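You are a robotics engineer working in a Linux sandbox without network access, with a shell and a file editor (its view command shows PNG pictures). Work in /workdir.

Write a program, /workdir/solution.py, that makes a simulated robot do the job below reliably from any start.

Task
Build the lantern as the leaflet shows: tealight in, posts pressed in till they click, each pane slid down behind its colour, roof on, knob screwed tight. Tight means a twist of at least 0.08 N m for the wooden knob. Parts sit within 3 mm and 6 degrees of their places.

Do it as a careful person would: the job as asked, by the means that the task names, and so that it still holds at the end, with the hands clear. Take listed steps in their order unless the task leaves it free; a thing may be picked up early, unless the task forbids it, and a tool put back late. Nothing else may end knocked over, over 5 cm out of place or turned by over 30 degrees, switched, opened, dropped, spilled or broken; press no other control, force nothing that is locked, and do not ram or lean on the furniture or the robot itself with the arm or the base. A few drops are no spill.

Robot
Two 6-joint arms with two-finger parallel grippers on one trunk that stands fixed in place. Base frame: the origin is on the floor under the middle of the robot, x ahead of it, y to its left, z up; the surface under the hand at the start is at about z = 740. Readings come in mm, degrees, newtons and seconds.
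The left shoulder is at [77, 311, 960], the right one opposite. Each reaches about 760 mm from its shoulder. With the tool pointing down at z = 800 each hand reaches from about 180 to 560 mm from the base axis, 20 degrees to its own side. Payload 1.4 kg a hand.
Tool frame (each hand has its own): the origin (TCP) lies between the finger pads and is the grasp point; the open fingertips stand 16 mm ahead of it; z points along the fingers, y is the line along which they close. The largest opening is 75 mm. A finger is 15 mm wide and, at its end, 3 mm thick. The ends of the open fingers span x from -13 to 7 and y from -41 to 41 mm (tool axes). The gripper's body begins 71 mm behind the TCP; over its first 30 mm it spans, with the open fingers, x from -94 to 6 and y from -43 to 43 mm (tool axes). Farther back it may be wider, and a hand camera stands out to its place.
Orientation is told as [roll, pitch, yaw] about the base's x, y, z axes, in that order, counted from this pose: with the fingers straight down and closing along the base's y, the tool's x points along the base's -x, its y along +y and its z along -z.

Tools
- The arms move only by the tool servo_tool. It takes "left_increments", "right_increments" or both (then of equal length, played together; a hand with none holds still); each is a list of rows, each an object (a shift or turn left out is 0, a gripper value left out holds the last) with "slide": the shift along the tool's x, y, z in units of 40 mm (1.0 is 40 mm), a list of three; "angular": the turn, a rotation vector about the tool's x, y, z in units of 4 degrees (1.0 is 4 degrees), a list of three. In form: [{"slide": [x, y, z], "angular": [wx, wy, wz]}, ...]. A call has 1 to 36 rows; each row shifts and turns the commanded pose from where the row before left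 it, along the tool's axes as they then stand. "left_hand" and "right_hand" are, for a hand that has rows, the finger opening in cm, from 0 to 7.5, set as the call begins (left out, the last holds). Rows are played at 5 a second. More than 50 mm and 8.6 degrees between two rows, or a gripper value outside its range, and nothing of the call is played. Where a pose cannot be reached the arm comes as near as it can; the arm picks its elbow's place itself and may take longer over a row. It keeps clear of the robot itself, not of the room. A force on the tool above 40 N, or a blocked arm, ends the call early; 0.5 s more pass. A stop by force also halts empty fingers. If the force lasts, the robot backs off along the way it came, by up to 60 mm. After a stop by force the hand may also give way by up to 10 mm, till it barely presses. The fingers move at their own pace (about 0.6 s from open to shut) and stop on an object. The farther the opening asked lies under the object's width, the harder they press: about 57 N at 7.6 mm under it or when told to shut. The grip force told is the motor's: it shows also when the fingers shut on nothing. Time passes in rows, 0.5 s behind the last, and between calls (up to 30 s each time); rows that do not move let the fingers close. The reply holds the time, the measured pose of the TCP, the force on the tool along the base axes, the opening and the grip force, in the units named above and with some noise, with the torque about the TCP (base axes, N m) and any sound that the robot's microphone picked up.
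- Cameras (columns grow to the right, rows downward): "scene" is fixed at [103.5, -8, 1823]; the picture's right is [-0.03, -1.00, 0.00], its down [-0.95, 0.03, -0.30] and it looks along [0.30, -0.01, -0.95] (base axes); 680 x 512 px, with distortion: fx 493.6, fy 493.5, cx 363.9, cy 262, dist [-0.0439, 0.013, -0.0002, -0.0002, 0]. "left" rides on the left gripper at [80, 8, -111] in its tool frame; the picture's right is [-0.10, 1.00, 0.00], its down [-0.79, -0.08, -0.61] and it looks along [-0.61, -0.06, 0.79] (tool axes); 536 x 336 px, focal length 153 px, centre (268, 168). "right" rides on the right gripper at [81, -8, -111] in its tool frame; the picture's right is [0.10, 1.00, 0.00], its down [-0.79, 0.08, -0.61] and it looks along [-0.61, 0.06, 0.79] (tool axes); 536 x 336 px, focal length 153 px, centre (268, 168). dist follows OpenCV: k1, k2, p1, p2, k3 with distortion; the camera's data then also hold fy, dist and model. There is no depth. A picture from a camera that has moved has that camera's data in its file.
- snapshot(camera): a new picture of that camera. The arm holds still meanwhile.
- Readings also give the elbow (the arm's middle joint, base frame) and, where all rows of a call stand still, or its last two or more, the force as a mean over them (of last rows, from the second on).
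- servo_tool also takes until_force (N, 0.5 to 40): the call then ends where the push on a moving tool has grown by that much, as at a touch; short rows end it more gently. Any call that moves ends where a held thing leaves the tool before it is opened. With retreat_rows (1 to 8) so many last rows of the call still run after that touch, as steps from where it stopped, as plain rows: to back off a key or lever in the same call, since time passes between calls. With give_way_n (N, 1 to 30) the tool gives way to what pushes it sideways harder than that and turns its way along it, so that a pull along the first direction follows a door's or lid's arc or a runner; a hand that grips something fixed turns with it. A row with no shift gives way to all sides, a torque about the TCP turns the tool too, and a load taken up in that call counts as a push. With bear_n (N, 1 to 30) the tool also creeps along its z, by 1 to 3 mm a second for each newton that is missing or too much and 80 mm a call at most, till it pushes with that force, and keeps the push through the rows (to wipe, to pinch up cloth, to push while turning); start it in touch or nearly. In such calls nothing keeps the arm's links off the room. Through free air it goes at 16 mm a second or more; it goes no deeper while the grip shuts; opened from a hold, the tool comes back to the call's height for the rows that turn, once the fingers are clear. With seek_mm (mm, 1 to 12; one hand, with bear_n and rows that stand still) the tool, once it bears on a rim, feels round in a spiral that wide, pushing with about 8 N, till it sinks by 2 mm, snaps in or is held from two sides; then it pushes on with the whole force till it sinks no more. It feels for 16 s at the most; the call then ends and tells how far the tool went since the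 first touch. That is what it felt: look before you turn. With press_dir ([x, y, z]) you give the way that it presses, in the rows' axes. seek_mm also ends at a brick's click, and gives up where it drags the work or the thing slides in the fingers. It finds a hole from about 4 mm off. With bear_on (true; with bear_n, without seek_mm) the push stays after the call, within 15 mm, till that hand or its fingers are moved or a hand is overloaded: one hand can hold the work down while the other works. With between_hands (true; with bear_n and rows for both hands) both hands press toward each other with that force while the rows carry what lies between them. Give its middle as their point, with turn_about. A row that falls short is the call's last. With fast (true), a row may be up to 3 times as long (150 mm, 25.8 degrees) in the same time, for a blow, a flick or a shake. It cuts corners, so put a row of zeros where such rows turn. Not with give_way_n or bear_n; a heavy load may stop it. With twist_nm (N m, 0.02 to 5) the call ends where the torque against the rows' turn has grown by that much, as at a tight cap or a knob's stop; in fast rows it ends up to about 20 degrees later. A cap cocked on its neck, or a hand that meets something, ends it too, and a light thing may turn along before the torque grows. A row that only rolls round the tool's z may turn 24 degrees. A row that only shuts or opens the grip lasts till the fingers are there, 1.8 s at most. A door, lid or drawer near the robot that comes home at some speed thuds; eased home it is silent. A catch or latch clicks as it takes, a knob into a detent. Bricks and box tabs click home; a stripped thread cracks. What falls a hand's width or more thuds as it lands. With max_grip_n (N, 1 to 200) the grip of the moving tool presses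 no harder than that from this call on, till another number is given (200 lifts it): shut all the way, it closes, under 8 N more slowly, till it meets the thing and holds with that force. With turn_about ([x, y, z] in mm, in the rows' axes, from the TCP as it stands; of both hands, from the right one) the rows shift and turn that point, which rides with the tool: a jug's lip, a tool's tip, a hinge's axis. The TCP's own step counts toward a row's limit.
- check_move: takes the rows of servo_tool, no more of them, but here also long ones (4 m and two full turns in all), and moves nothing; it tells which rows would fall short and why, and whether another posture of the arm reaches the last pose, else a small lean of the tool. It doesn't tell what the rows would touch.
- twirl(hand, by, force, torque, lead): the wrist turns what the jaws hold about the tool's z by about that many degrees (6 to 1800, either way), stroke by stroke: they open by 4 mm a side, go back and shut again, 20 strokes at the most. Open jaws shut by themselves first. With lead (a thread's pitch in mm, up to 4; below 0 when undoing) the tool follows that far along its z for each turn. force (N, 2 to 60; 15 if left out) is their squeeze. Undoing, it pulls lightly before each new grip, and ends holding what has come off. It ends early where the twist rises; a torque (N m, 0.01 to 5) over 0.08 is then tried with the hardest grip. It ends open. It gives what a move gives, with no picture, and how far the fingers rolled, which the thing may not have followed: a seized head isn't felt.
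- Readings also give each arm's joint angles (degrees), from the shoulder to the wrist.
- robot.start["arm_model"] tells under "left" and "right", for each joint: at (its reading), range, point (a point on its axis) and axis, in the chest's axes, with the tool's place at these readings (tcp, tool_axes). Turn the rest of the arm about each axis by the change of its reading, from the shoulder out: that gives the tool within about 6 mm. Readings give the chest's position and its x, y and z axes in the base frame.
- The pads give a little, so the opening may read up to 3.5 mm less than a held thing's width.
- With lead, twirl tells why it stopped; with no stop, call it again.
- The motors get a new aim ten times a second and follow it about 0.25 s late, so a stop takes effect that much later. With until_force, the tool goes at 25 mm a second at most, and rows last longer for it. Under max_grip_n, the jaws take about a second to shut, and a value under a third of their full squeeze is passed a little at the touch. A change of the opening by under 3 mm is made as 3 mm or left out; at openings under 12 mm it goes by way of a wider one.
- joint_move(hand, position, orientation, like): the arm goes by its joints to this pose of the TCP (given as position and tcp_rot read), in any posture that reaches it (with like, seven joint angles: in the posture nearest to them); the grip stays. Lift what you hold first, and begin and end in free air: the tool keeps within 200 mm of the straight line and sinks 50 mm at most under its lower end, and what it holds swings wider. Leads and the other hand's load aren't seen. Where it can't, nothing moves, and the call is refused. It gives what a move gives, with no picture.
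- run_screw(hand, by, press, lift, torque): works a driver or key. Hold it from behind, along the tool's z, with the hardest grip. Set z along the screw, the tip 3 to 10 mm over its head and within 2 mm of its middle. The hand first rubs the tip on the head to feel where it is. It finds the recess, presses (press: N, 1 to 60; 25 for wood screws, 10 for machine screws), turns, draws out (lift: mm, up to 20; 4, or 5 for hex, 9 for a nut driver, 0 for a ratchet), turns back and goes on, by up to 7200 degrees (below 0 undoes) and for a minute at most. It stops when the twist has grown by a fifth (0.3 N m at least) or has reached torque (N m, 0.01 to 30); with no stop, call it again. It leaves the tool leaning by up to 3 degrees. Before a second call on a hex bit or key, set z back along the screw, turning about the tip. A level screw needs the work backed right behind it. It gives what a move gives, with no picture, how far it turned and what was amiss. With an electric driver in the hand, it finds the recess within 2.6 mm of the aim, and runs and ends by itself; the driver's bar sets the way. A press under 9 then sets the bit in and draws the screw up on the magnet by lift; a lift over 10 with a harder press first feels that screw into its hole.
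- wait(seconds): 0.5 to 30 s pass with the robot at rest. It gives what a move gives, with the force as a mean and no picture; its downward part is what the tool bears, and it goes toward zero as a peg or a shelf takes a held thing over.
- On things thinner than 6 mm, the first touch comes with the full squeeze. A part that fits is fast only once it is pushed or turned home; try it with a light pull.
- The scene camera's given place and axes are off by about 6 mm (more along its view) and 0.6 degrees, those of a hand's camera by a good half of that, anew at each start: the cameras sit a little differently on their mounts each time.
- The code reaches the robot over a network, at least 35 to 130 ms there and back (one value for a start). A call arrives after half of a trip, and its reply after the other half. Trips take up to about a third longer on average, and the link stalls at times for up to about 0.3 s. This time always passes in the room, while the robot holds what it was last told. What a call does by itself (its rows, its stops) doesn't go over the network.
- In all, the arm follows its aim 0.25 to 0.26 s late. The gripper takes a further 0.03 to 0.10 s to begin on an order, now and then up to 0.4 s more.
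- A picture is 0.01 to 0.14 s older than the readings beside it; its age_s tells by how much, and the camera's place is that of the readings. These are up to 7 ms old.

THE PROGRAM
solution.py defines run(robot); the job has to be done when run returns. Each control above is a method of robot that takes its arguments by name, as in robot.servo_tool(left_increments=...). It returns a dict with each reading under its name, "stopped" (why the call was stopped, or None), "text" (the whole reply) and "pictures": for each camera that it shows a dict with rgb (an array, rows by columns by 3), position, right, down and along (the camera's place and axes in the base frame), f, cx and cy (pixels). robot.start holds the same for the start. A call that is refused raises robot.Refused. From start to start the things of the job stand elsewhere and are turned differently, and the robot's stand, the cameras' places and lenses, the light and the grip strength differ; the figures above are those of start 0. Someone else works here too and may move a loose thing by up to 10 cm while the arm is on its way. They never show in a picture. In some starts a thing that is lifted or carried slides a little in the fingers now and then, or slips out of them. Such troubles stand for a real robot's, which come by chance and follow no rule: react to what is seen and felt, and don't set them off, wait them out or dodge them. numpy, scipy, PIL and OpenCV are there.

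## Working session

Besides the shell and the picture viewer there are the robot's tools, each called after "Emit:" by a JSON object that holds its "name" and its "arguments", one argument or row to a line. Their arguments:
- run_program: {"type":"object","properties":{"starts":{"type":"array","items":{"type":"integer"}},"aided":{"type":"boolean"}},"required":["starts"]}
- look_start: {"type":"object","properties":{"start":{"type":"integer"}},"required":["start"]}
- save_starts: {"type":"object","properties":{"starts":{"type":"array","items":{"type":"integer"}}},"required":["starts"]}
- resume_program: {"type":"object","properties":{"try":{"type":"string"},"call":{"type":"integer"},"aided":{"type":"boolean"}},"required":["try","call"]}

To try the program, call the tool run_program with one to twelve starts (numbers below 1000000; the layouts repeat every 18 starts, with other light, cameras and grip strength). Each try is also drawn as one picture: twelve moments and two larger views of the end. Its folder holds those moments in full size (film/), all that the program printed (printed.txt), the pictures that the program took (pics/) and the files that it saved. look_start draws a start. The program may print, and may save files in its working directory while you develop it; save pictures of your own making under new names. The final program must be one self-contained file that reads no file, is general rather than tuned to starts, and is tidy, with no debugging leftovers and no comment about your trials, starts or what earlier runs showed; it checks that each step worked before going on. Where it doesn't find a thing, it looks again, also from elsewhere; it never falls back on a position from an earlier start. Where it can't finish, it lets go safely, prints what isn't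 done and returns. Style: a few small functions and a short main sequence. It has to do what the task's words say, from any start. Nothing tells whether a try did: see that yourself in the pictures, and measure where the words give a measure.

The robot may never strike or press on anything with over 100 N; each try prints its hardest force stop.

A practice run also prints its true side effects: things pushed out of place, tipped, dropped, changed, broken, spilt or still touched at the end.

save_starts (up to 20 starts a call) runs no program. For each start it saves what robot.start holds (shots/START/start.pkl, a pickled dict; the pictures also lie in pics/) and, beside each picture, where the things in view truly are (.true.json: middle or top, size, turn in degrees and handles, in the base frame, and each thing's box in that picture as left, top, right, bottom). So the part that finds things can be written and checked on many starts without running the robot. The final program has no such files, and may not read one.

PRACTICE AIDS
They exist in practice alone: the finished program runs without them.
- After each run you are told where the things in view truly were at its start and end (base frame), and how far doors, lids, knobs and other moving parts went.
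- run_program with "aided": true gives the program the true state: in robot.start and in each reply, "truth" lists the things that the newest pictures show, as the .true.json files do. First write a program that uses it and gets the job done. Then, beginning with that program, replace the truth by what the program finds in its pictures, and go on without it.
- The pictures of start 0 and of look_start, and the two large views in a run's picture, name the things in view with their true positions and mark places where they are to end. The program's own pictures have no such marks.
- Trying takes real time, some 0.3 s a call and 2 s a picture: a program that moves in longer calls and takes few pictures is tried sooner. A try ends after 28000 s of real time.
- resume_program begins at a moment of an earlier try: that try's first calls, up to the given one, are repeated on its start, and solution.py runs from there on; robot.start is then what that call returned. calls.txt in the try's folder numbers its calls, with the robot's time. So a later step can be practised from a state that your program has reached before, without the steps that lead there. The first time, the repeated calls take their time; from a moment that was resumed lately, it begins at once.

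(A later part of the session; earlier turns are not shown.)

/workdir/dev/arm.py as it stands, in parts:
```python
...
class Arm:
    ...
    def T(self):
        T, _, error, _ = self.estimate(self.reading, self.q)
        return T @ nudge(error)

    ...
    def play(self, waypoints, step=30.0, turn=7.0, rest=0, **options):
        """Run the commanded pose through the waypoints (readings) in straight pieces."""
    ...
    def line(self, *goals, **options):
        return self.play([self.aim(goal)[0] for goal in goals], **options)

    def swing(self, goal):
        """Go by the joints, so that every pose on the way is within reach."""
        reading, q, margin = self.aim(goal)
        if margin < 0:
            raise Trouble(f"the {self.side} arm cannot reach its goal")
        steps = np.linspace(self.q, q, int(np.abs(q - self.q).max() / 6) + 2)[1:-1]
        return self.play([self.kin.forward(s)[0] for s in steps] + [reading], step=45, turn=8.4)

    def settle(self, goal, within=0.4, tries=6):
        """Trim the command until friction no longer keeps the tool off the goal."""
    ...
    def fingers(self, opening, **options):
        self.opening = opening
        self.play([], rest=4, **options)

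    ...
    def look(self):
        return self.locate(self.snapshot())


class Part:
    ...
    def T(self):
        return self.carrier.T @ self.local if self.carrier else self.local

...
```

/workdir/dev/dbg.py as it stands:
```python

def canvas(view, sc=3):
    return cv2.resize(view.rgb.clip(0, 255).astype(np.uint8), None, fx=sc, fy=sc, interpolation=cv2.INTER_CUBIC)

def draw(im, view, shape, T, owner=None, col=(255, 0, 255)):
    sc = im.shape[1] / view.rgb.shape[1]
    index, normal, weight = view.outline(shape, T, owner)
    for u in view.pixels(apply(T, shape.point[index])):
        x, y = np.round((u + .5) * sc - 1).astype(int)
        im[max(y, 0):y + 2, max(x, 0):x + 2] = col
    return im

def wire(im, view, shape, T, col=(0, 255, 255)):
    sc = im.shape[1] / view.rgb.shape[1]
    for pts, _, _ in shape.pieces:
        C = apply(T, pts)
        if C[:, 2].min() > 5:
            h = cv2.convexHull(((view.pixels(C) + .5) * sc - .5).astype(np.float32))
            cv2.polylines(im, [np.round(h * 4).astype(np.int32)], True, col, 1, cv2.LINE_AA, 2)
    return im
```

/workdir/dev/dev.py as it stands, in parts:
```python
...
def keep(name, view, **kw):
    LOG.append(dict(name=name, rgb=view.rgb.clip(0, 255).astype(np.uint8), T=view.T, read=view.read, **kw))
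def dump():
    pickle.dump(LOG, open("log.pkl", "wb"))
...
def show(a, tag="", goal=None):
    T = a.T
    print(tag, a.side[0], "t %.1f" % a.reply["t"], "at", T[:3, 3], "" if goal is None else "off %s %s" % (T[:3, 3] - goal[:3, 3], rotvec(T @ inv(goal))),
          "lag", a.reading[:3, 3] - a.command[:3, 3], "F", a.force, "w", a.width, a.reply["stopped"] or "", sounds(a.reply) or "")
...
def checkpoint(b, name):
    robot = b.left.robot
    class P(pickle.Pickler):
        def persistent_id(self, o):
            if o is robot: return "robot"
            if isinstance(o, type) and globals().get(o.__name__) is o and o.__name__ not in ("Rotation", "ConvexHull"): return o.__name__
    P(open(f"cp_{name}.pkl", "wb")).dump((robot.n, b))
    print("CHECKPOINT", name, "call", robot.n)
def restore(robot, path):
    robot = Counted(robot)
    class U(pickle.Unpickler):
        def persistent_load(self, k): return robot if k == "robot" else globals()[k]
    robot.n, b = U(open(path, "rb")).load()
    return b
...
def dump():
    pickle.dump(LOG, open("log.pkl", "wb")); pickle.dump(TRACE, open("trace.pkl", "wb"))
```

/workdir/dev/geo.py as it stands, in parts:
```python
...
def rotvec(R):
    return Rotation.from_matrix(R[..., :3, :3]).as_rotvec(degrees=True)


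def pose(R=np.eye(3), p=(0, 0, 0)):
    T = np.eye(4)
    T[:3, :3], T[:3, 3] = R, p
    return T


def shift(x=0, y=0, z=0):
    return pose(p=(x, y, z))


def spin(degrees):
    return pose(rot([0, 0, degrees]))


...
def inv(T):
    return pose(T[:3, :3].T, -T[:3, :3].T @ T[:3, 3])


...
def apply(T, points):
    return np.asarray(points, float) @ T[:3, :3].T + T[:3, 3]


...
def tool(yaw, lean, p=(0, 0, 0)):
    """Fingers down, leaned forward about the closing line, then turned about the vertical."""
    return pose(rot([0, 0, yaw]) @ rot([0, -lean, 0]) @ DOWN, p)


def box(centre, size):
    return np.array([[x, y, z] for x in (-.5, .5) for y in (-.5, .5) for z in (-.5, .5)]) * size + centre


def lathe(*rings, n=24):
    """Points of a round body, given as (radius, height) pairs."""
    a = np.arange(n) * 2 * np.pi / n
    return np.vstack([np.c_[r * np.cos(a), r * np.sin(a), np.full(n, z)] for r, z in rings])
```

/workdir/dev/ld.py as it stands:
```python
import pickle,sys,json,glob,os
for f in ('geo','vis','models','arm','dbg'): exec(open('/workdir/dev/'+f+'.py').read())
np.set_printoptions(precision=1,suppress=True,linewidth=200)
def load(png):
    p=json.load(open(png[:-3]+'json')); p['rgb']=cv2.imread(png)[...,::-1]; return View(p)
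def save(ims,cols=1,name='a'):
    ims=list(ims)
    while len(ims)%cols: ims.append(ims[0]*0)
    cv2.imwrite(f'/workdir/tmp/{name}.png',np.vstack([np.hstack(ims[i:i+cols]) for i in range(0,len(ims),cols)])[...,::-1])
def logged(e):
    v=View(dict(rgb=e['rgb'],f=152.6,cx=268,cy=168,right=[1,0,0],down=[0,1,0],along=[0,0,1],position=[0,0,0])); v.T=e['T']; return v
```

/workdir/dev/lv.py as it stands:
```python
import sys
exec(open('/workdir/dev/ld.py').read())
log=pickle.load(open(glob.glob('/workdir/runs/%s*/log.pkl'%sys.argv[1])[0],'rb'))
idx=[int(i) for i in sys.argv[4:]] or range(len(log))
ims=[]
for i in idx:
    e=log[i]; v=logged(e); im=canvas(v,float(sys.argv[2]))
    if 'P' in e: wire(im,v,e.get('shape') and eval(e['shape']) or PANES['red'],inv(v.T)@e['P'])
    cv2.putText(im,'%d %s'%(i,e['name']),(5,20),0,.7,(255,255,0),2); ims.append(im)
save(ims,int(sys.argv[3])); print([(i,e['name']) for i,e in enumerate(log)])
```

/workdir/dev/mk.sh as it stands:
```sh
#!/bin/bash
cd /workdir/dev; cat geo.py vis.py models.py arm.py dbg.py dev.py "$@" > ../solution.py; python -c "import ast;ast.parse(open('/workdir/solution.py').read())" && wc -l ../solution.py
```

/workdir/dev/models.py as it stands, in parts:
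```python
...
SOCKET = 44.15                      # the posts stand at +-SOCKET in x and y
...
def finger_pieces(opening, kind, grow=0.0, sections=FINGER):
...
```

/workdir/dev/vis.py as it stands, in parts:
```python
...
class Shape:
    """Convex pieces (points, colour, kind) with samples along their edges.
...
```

View /workdir/tmp/a.png

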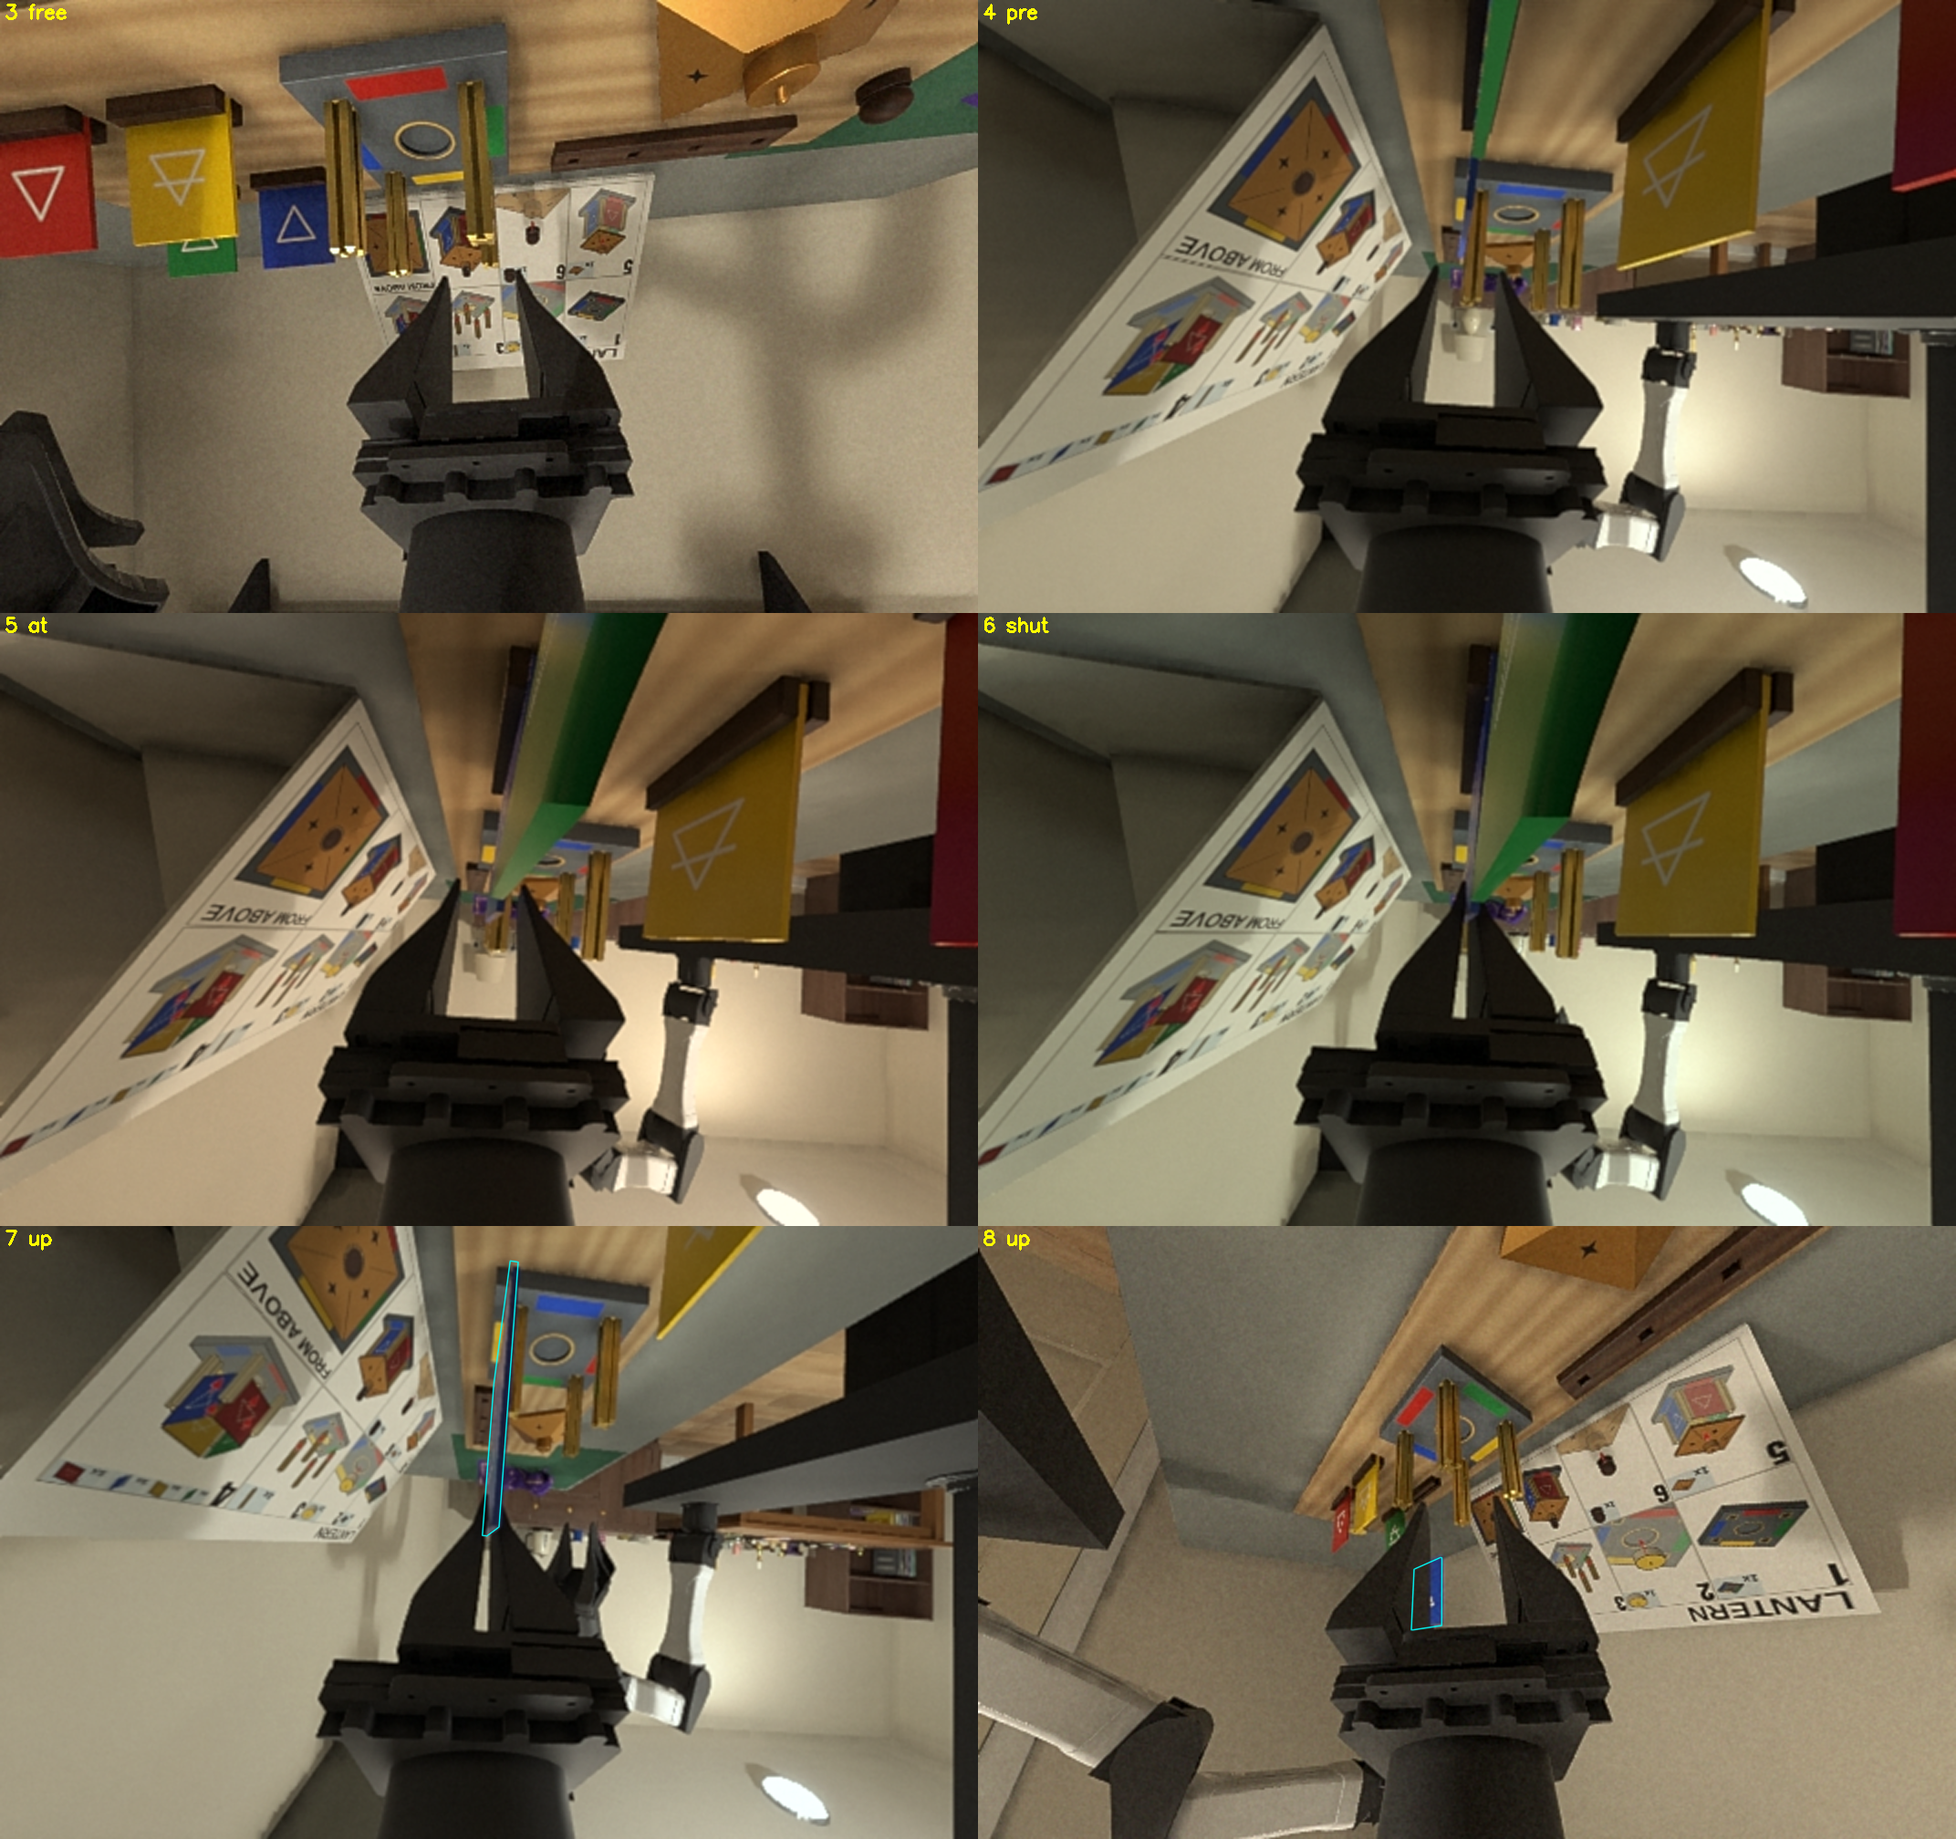

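```bash
cd /workdir/dev; cat > e7.py <<'E'

def run(robot):
    b = restore(robot, "/workdir/runs/009_start2/cp_pane.pkl"); L, R = b.left, b.right
    part = b.parts[4]
    home = shift(0, -SOCKET, 0) @ spin(-90)
    G = lambda z, dx=0, dy=0: shift(dx, dy, z) @ b.base.T @ home @ inv(part.local)
    L.swing(tool(-90, 70, (-20, 130, 190)))
    R.line(shift(0, -100, 125) @ spin(0) @ inv(part.local)); R.swing(G(125)); show(R, "hover", G(125))
    keep("hover", R.look(), P=part.T); keep("hover", L.look(), P=part.T, TR=R.T)
    L.swing(tool(-90, 75, (-110, 140, 200))); keep("hover", L.look(), P=part.T, TR=R.T)
    L.swing(tool(-60, 80, (-200, 120, 260))); keep("hover", L.look(), P=part.T, TR=R.T)
    L.swing(tool(-90, 40, (-200, 110, 200))); keep("hover", L.look(), P=part.T, TR=R.T)
    L.swing(tool(-90, 70, (-20, 130, 150)))
    R.line(G(108)); keep("hover", R.look(), P=part.T); keep("hover", L.look(), P=part.T, TR=R.T)
    checkpoint(b, "hover")
    for dx, dy in ((0, 0), (0, 1), (0, -1), (0, 2), (0, -2), (0, 3), (0, -3), (1, 0), (-1, 0), (2, 0), (-2, 0), (3, 0), (-3, 0), (0, 0)):
        R.line(G(104, dx, dy), step=6); R.settle(G(104, dx, dy), 0.7, 3); print("try", dx, dy); show(R, "  over", G(0))
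        for i in range(4):
            R.play([shift(z=-3.5) @ R.command], step=1.8); print("   ", (part.T @ inv(b.base.T @ home))[:3, 3] * 0 + part.T[:3, 3] - (b.base.T @ home)[:3, 3], rotvec(part.T @ inv(b.base.T @ home)), "lag", R.reading[:3, 3] - R.command[:3, 3])
    R.line(G(0), step=4); show(R, "home", G(0)); keep("in", L.look(), P=part.T)
    R.play([shift(z=-4) @ R.command], step=2); show(R, "home", G(0))
    R.fingers(14); R.line(R.T @ shift(z=-35)); keep("free", R.look())
    dump()
E
./mk.sh ecom.py e7.py
```

```text
714 ../solution.py
```

Emit:
{"name": "resume_program", "arguments": {
  "try": "009_start2",
  "call": 151
}}

```text
start 2: the program ran to its end; ended at 278 s after 129 calls; force stops 0; side effects: none; picture: runs/010_start2/film.png
truly, at the start (base frame, mm): beeswax tealight middle [510.0, -380.0, 756.0], turned -113.0 degrees; red glass pane middle [442.0, -265.0, 798.0], turned -90.0 degrees; blue glass pane middle [542.0, -150.0, 798.0], turned -90.0 degrees; yellow glass pane middle [442.0, -155.0, 798.0], turned -90.0 degrees; green glass pane middle [542.0, -260.0, 798.0], turned -90.0 degrees; lantern roof middle [434.0, 234.0, 777.0], turned -61.0 degrees; grooved lantern post middle [553.0, 325.0, 807.0], turned -90.0 degrees; grooved lantern post middle [553.0, 265.0, 807.0], turned -90.0 degrees; grooved lantern post middle [553.0, 205.0, 807.0], turned -90.0 degrees; grooved lantern post middle [553.0, 145.0, 807.0], turned -90.0 degrees; wooden knob middle [505.0, 380.0, 766.0], turned -90.0 degrees; purple moon cloth middle [418.0, 605.0, 763.0], its own corners [[350.0, 643.0, 740.0], [337.0, 532.0, 741.0], [557.0, 514.0, 740.0], [476.0, 714.0, 740.0]], 38% lying open; slate lantern base middle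 [485.0, 10.0, 759.0], turned -90.0 degrees; lantern board middle [485.0, 10.0, 752.0], turned -90.0 degrees
truly, at the end (base frame, mm): red glass pane middle [443.0, -265.0, 798.0], turned -90.0 degrees; blue glass pane middle [486.0, -34.0, 818.0], turned -180.0 degrees; yellow glass pane middle [443.0, -155.0, 798.0], turned -90.0 degrees; green glass pane middle [544.0, -260.0, 798.0], turned -90.0 degrees; lantern roof middle [434.0, 234.0, 777.0], turned -61.0 degrees; grooved lantern post middle [441.0, 53.0, 814.0], turned -90.0 degrees; grooved lantern post middle [441.0, -35.0, 814.0], turned -90.0 degrees; grooved lantern post middle [529.0, 54.0, 814.0], turned -90.0 degrees; grooved lantern post middle [529.0, -34.0, 814.0], turned -90.0 degrees; wooden knob middle [505.0, 380.0, 766.0], turned -90.0 degrees; slate lantern base middle [485.0, 10.0, 759.0], turned -90.0 degrees; lantern board middle [485.0, 10.0, 752.0], turned -90.0 degrees; lantern leaflet middle [724.0, 57.0, 873.0], turned -92.0 degrees
[-2.3 -0.8 -2.8]
try -1 0
  over r t 228.4 at [ -2.8 -44.3 195.6] off [ -0.7  -0.2 103.9] [-0.3 -0.   0. ] lag [-0.2 -0.7 -3.6] F [ 0.2 -0.9 -2.3] w 2.1  
    [ -1.3  -1.8 101.8] [-0.4  0.2 -0.1] lag [-0.6 -1.6 -2.3]
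    [-1.5 -2.1 98.2] [-0.4  0.2  0. ] lag [-0.9 -1.9 -2.4]
    [-0.6 -0.8 95.5] [-0.2 -0.1  0. ] lag [-0.6 -1.1 -1.5]
    [-0.9  0.  91.2] [-0.2 -0.1  0. ] lag [-0.9 -0.3 -2.3]
try 2 0
  over r t 235.6 at [ -0.3 -44.2 196.3] off [  1.8  -0.1 104.6] [0.  0.4 0. ] lag [-0.5 -0.  -2.2] F [-6.5 -5.4 -2.7] w 2.1  
    [-1.6 -0.9 99.6] [-0.3  0.8  0.2] lag [-2.7 -0.3 -3.8]
    [-1.3 -0.5 97.3] [-0.2  0.7  0.1] lag [-2.7 -0.  -2.6]
    [-0.5  0.1 94.4] [-0.2  0.5  0.1] lag [-2.3  0.4 -1.9]
    [ 0.3 -1.2 90.9] [-0.2  0.5  0. ] lag [-1.5 -0.8 -2. ]
try -2 0
  over r t 242.9 at [ -4.7 -44.6 195.8] off [ -2.5  -0.5 104.1] [-0.3 -0.1 -0.1] lag [-1.9 -0.2 -5.2] F [ 3.3  2.  -0.2] w 2.1  
    [ -3.3  -0.7 101. ] [-0.3 -0.1 -0. ] lag [-2.8  0.  -4.8]
    [-3.2 -0.3 99.1] [-0.2 -0.1 -0.2] lag [-2.7  0.3 -3.2]
    [-1.   0.1 97.1] [ 0.1 -0.5 -0.2] lag [-1.3  0.1 -1.7]
    [-0.5 -0.1 93. ] [ 0.1 -0.7 -0.3] lag [-1.3 -0.1 -2.3]
try 3 0
  over r t 250.1 at [  1.2 -44.2 195. ] off [  3.4  -0.1 103.4] [0.1 0.2 0. ] lag [-1.5  1.1 -5.3] F [ 0.4  0.1 -2.9] w 2.1  
    [  1.4  -1.9 100.5] [-0.1  0.5 -0.1] lag [-2.7 -0.6 -4.7]
    [ 1.6 -1.9 98.2] [-0.   0.5 -0.1] lag [-2.6 -0.7 -3.5]
    [ 1.7 -2.3 96.9] [ 0.1  0.3 -0.1] lag [-2.8 -1.4 -1.3]
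    [ 1.6 -2.3 91. ] [ 0.1  0.3 -0.1] lag [-3.1 -1.4 -3.7]
try -3 0
  over r t 257.7 at [ -6.4 -43.9 195.5] off [ -4.2   0.3 103.8] [0.1 0.1 0.1] lag [-3.  -0.5 -5. ] F [-3.5 -4.  -1.9] w 2.1  
    [ -4.6   0.7 102.8] [-0.   0.1  0. ] lag [-3.2 -0.1 -2.5]
    [-3.9  0.3 98.7] [ 0.1  0.1 -0.1] lag [-2.5 -0.6 -3.1]
    [-1.5  1.2 97.4] [ 0.4 -0.5 -0.2] lag [-1.2 -0.3 -0.8]
    [-1.3  1.1 94.4] [ 0.2 -0.7 -0.2] lag [-1.5 -0.2 -0.4]
try 0 0
  over r t 264.8 at [ -3.3 -44.2 192.8] off [ -1.1  -0.1 101.2] [-0.1  0.5 -0. ] lag [-3.4 -0.7 -6.2] F [3.2 2.7 1.2] w 2.1  
    [-1.7 -0.4 99.9] [-0.   0.5  0.1] lag [-3.3 -0.9 -3.9]
    [-0.2 -0.1 97.3] [ 0.1  0.2 -0.1] lag [-2.4 -0.9 -3. ]
    [ 0.2 -1.1 94.2] [ 0.   0.1 -0. ] lag [-2.2 -1.8 -2.6]
    [ 0.3 -1.6 89.7] [ 0.   0.1 -0.1] lag [-2.2 -2.4 -3.6]
home r t 274.1 at [ -1.8 -43.9  91.6] off [ 0.4  0.2 -0. ] [ 0.4 -0.3 -0.1] lag [0.3 0.1 0.1] F [-0.4 -0.6  2. ] w 2.1  
home r t 275.1 at [ -1.5 -42.7  89.9] off [ 0.6  1.4 -1.7] [ 0.3 -0.4  0.1] lag [0.6 1.3 2.4] F [-0.4 -0.6  8.4] w 2.1
```

```bash
cd /workdir/dev; head -50 ../runs/010_start2/printed.txt; python lv.py 010 1.8 2 0 1 2 3 4 6
```

```text
hover r t 159.5 at [ -3.5 -44.3 213.1] off [-1.  -0.2 -3.5] [-0.5  0.9  0.5] lag [-1.  -0.1 -3.7] F [3.9 2.4 0.3] w 2.1  
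CHECKPOINT hover call 166
try 0 0
  over r t 173.6 at [ -2.3 -44.6 194.3] off [ -0.1  -0.4 102.7] [ 0.1  0.1 -0.1] lag [-0.5 -0.7 -4. ] F [2.8 3.4 0.1] w 2.1  
    [  0.1   0.2 101.3] [ 0.2 -0.1 -0.1] lag [-0.4 -0.4 -1.9]
    [-0.8  0.4 97.8] [ 0.2 -0.   0.1] lag [-1.4 -0.2 -1.9]
    [-0.1 -0.2 95.2] [ 0.2 -0.1 -0. ] lag [-0.9 -0.8 -1. ]
    [-0.6  0.4 91.1] [ 0.3 -0.2  0.1] lag [-1.6 -0.4 -1.5]
try 0 1
  over r t 180.7 at [ -2.9 -44.4 195.9] off [ -0.8  -0.3 104.3] [-0.3  0.5 -0. ] lag [-0.5 -1.1 -0.8] F [2.4 2.9 0.6] w 2.1  
    [ -2.2  -1.4 101. ] [-0.4  0.6 -0.1] lag [-1.1 -1.6 -0.6]
    [-2.  -0.4 97.5] [-0.4  0.6 -0.1] lag [-1.  -0.7 -0.6]
    [-0.4 -0.4 94.6] [-0.2  0.3 -0.2] lag [ 0.1 -1.1  0. ]
    [-0.7 -0.1 92.2] [-0.2  0.4 -0.1] lag [-0.1 -0.8  1.1]
try 0 -1
  over r t 187.3 at [ -2.3 -45.4 195.5] off [ -0.1  -1.3 103.8] [-0.   0.3  0.1] lag [-0.1 -1.1 -3.7] F [-0.5 -0.9 -3.2] w 2.1  
    [ -1.7  -2.  100.6] [-0.1  0.3  0.1] lag [-1.3 -1.7 -3.4]
    [-1.1 -1.8 98.4] [0.1 0.1 0.1] lag [-1.1 -1.8 -2.1]
    [ 0.2 -1.3 96.3] [ 0.3 -0.1  0. ] lag [-0.2 -1.8 -0.6]
    [-0.2 -1.1 93.9] [ 0.3 -0.2  0. ] lag [-0.8 -1.6  0.5]
try 0 2
  over r t 193.6 at [ -1.7 -42.  195.4] off [  0.5   2.1 103.8] [0.1 0.1 0.1] lag [-0.5 -0.8 -1.4] F [-2.7 -3.5 -1.8] w 2.1  
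    [ -0.8   0.8 100.4] [-0.1  0.5 -0. ] lag [-1.1 -1.9 -1.3]
    [-0.9  1.  97.3] [-0.1  0.5 -0. ] lag [-1.3 -1.7 -0.9]
    [-0.8  0.6 92.9] [-0.2  0.4  0. ] lag [-1.4 -2.  -1.8]
    [-0.9  1.1 90.1] [-0.2  0.4  0.1] lag [-1.6 -1.5 -1.2]
try 0 -2
  over r t 201.2 at [ -2.7 -46.7 196.4] off [ -0.5  -2.6 104.8] [0.1 0.1 0.2] lag [-1.5 -0.9 -2.8] F [-2.7 -1.8 -3.3] w 2.1  
    [ -0.9  -2.7 102.8] [-0.   0.2  0.2] lag [-1.6 -1.  -1.3]
    [-1.7 -3.8 98.8] [-0.   0.3  0.2] lag [-2.3 -2.1 -1.8]
    [-0.6 -2.6 97.2] [0.2 0.1 0.2] lag [-1.6 -1.3  0.1]
    [ 0.5 -2.6 93.7] [ 0.3 -0.   0.1] lag [-0.8 -1.5  0.1]
try 0 3
  over r t 208.2 at [ -2.4 -41.6 195.5] off [ -0.2   2.6 103.8] [ 0.   0.  -0.2] lag [-1.7  0.2 -2.9] F [ 1.9  2.4 -0.3] w 2.1  
    [-1.2  0.4 99.4] [-0.2  0.2 -0.4] lag [-2.3 -1.7 -3.9]
    [-0.8  0.3 97.5] [-0.3  0.  -0.5] lag [-2.3 -1.7 -2.3]
    [ 0.  -0.2 95. ] [-0.3 -0.1 -0.5] lag [-1.7 -2.1 -1.3]
    [ 0.4 -0.6 91.2] [-0.5  0.  -0.6] lag [-1.2 -2.3 -1.6]
try 0 -3
  over r t 215.6 at [ -3.  -47.8 195.3] off [ -0.8  -3.7 103.6] [-0.2  0.3  0. ] lag [-2.2 -1.5 -2.3] F [2.6 1.1 1.2] w 2.1  
    [ -1.   -4.1 101.2] [-0.1  0.3 -0. ] lag [-2.  -1.8 -1.2]
    [-1.2 -3.4 97.8] [-0.1  0.3  0.1] lag [-2.3 -1.1 -1.1]
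    [ 0.4 -2.2 94.8] [ 0.3 -0.1  0.2] lag [-1.4 -0.6 -0.5]
    [-0.1 -1.2 89.9] [0.2 0.1 0.1] lag [-1.7  0.6 -2. ]
try 1 0
  over r t 222.9 at [ -1.4 -43.6 196.5] off [  0.8   0.5 104.9] [-0.1 -0.   0.1] lag [-2.2  0.  -3.7] F [-2.3 -1.3 -1.9] w 2.1  
    [  0.6  -0.2 102.6] [-0.2  0.2 -0.1] lag [-2.2 -0.3 -2.5]
    [-0.3 -0.5 98.9] [-0.3  0.3  0.1] lag [-3.  -0.5 -2.7]
    [ 0.7 -0.4 96.8] [-0.3  0.2 -0. ] lag [-2.2 -0.5 -1.3]
    [ 0.7 -1.1 91.9] [-0.6  0.2 -0. ] lag [-2.3 -0.8 -2.8]
[(0, 'hover'), (1, 'hover'), (2, 'hover'), (3, 'hover'), (4, 'hover'), (5, 'hover'), (6, 'hover'), (7, 'in'), (8, 'free')]
```

View /workdir/tmp/a.png

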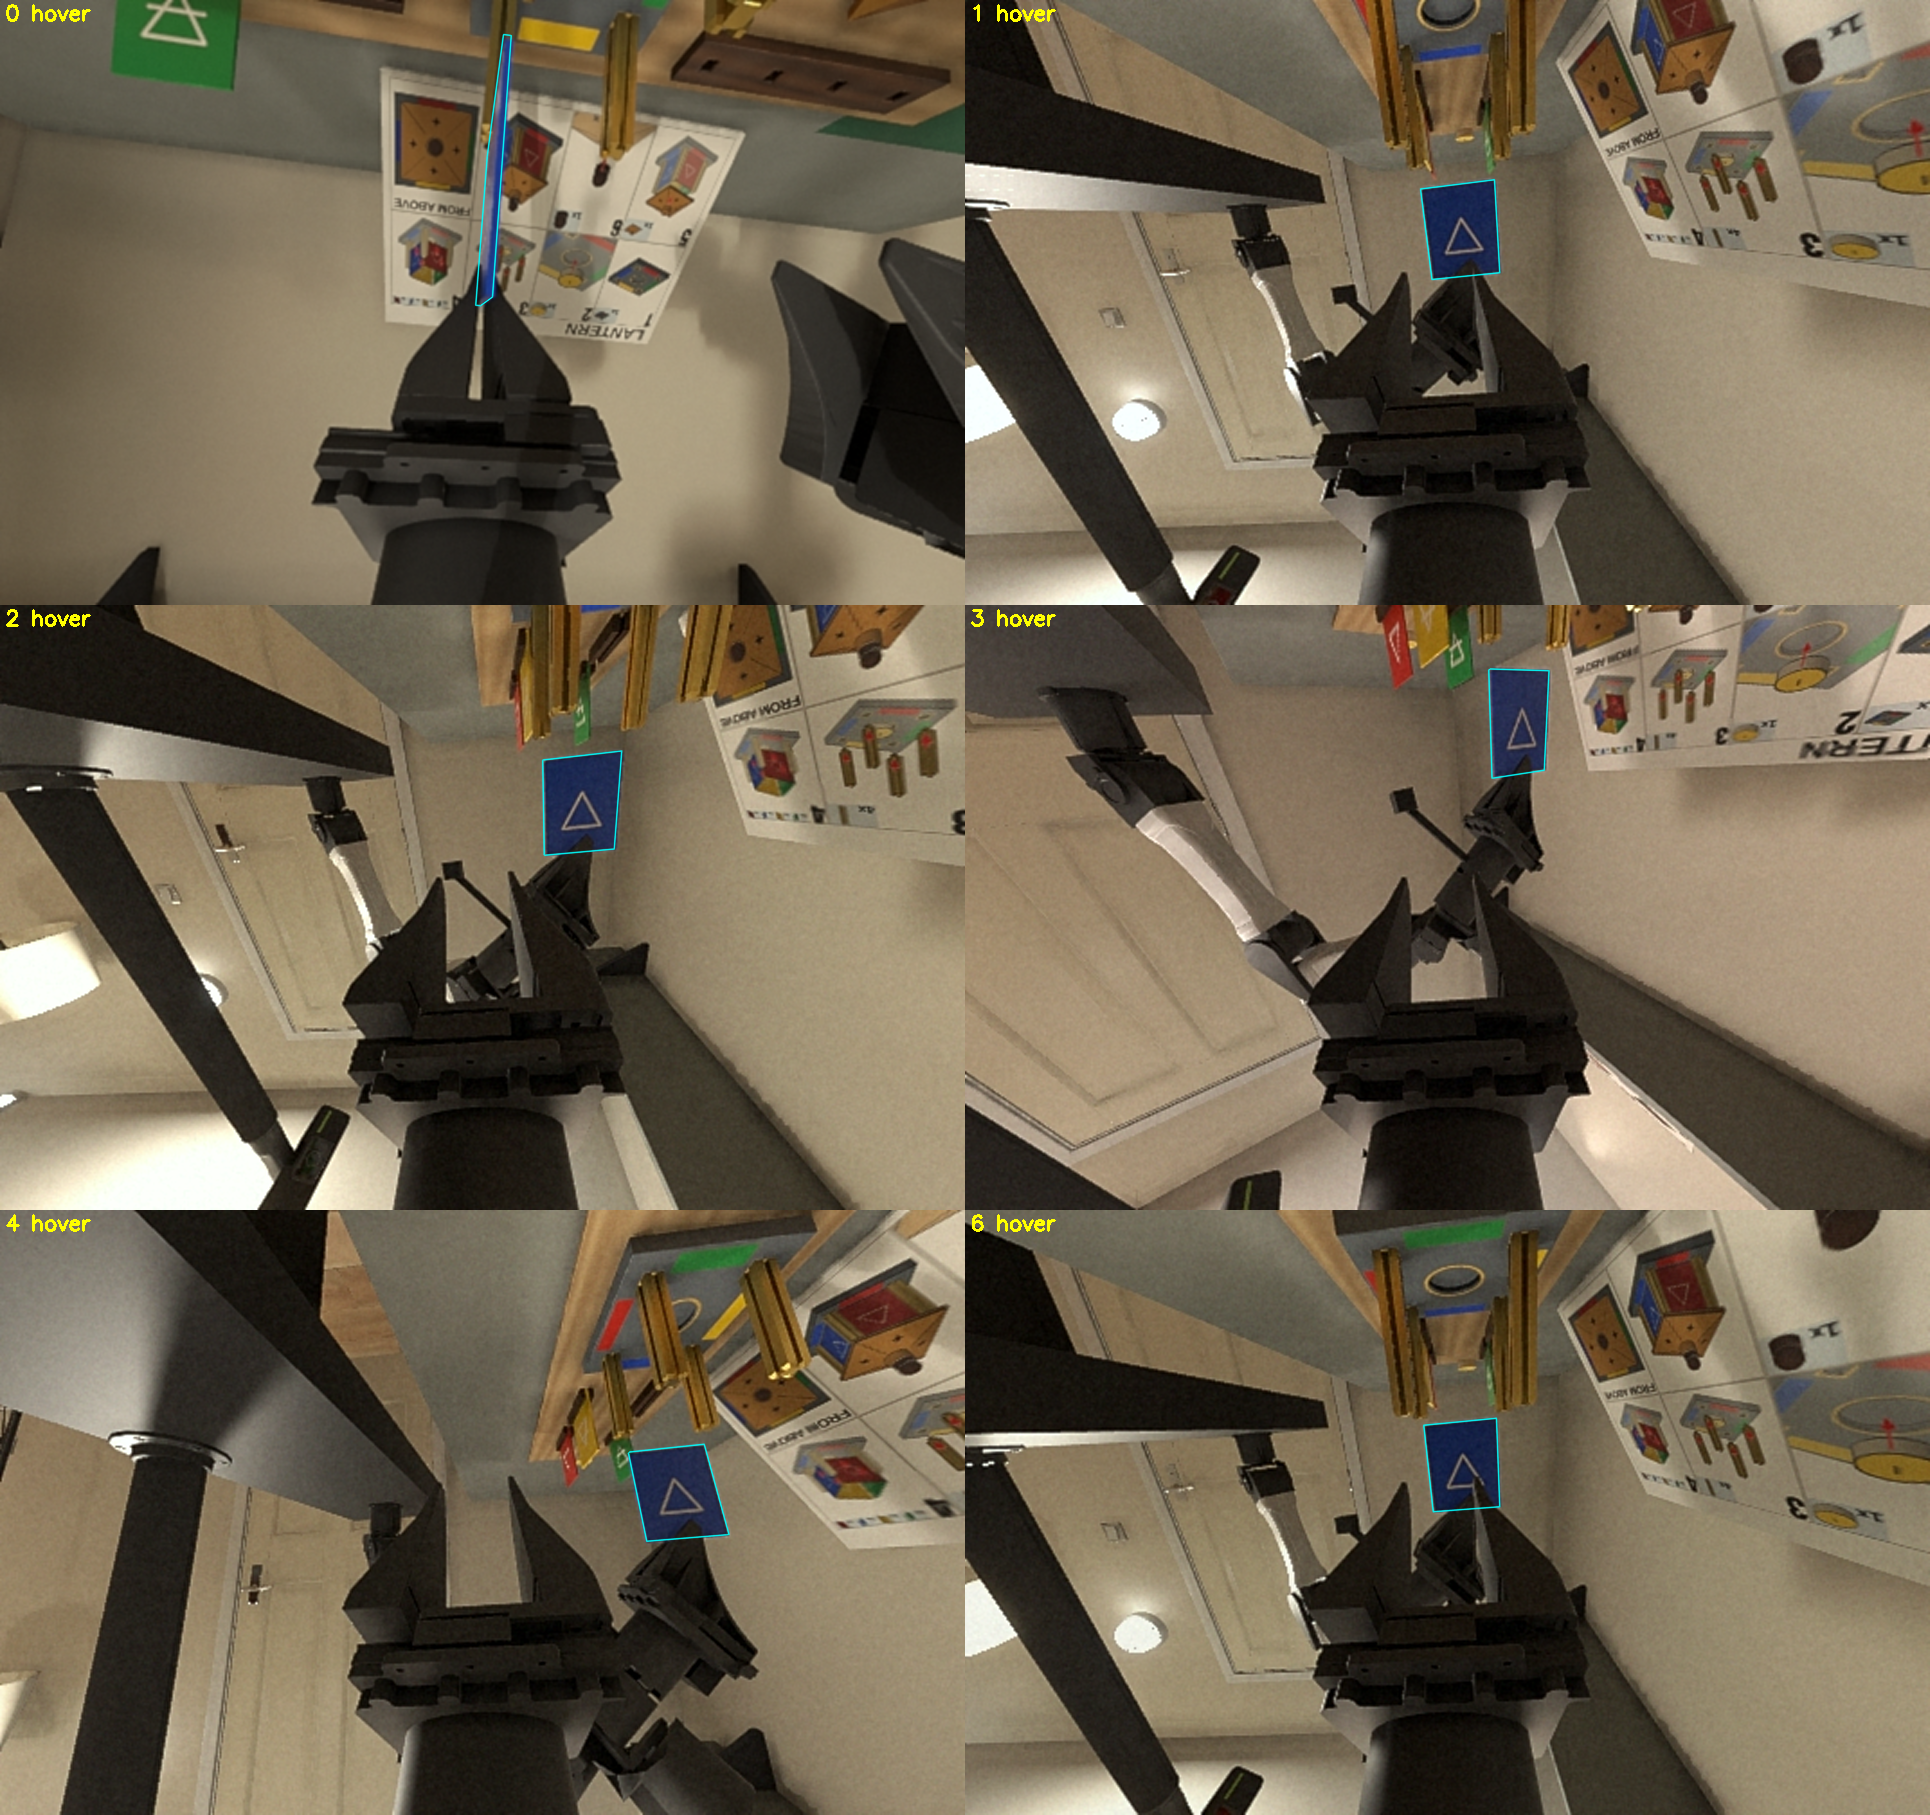

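```bash
cd /workdir/dev; cat > m10.py <<'E'
exec(open('/workdir/dev/ld.py').read())
log=pickle.load(open('/workdir/runs/010_start2/log.pkl','rb'))
right=np.array([0.10,1,0]);down=np.array([-.79,.08,-.61]);along=np.array([-.61,.06,.79])
M=pose(Rotation.from_matrix(np.c_[right,down,along]).as_matrix(),(81,-8,-111))
cam=apply(M,box([0,0,-16],[26,26,26]))
stalk=np.vstack([apply(M,box([0,0,-16],[8,8,8])),box([-20,0,-130],[8,8,8])])
body=[box([-44,0,-86],[104,100,42]),apply(shift(-45,0,0),lathe((30,-100),(30,-200),n=12)),apply(shift(-45,0,0),lathe((30,-200),(30,-270),n=12))]
S=Shape(*finger_pieces(2,"block"),*[(p,"finger","block") for p in body+[cam,stalk]])
ims=[]
for i,c in ((3,(220,60,380,220)),(4,(290,150,450,310)),(2,(220,100,380,260)),(1,(180,110,340,270))):
    e=log[i]; v=logged(e); v.rgb=255*(v.rgb/255)**.6; im=canvas(v,6); wire(im,v,S,inv(v.T)@e['TR']); ims.append(im[c[1]*6:c[3]*6,c[0]*6:c[2]*6])
save(ims,2)
E
python m10.py
```

```text
(no output)
```

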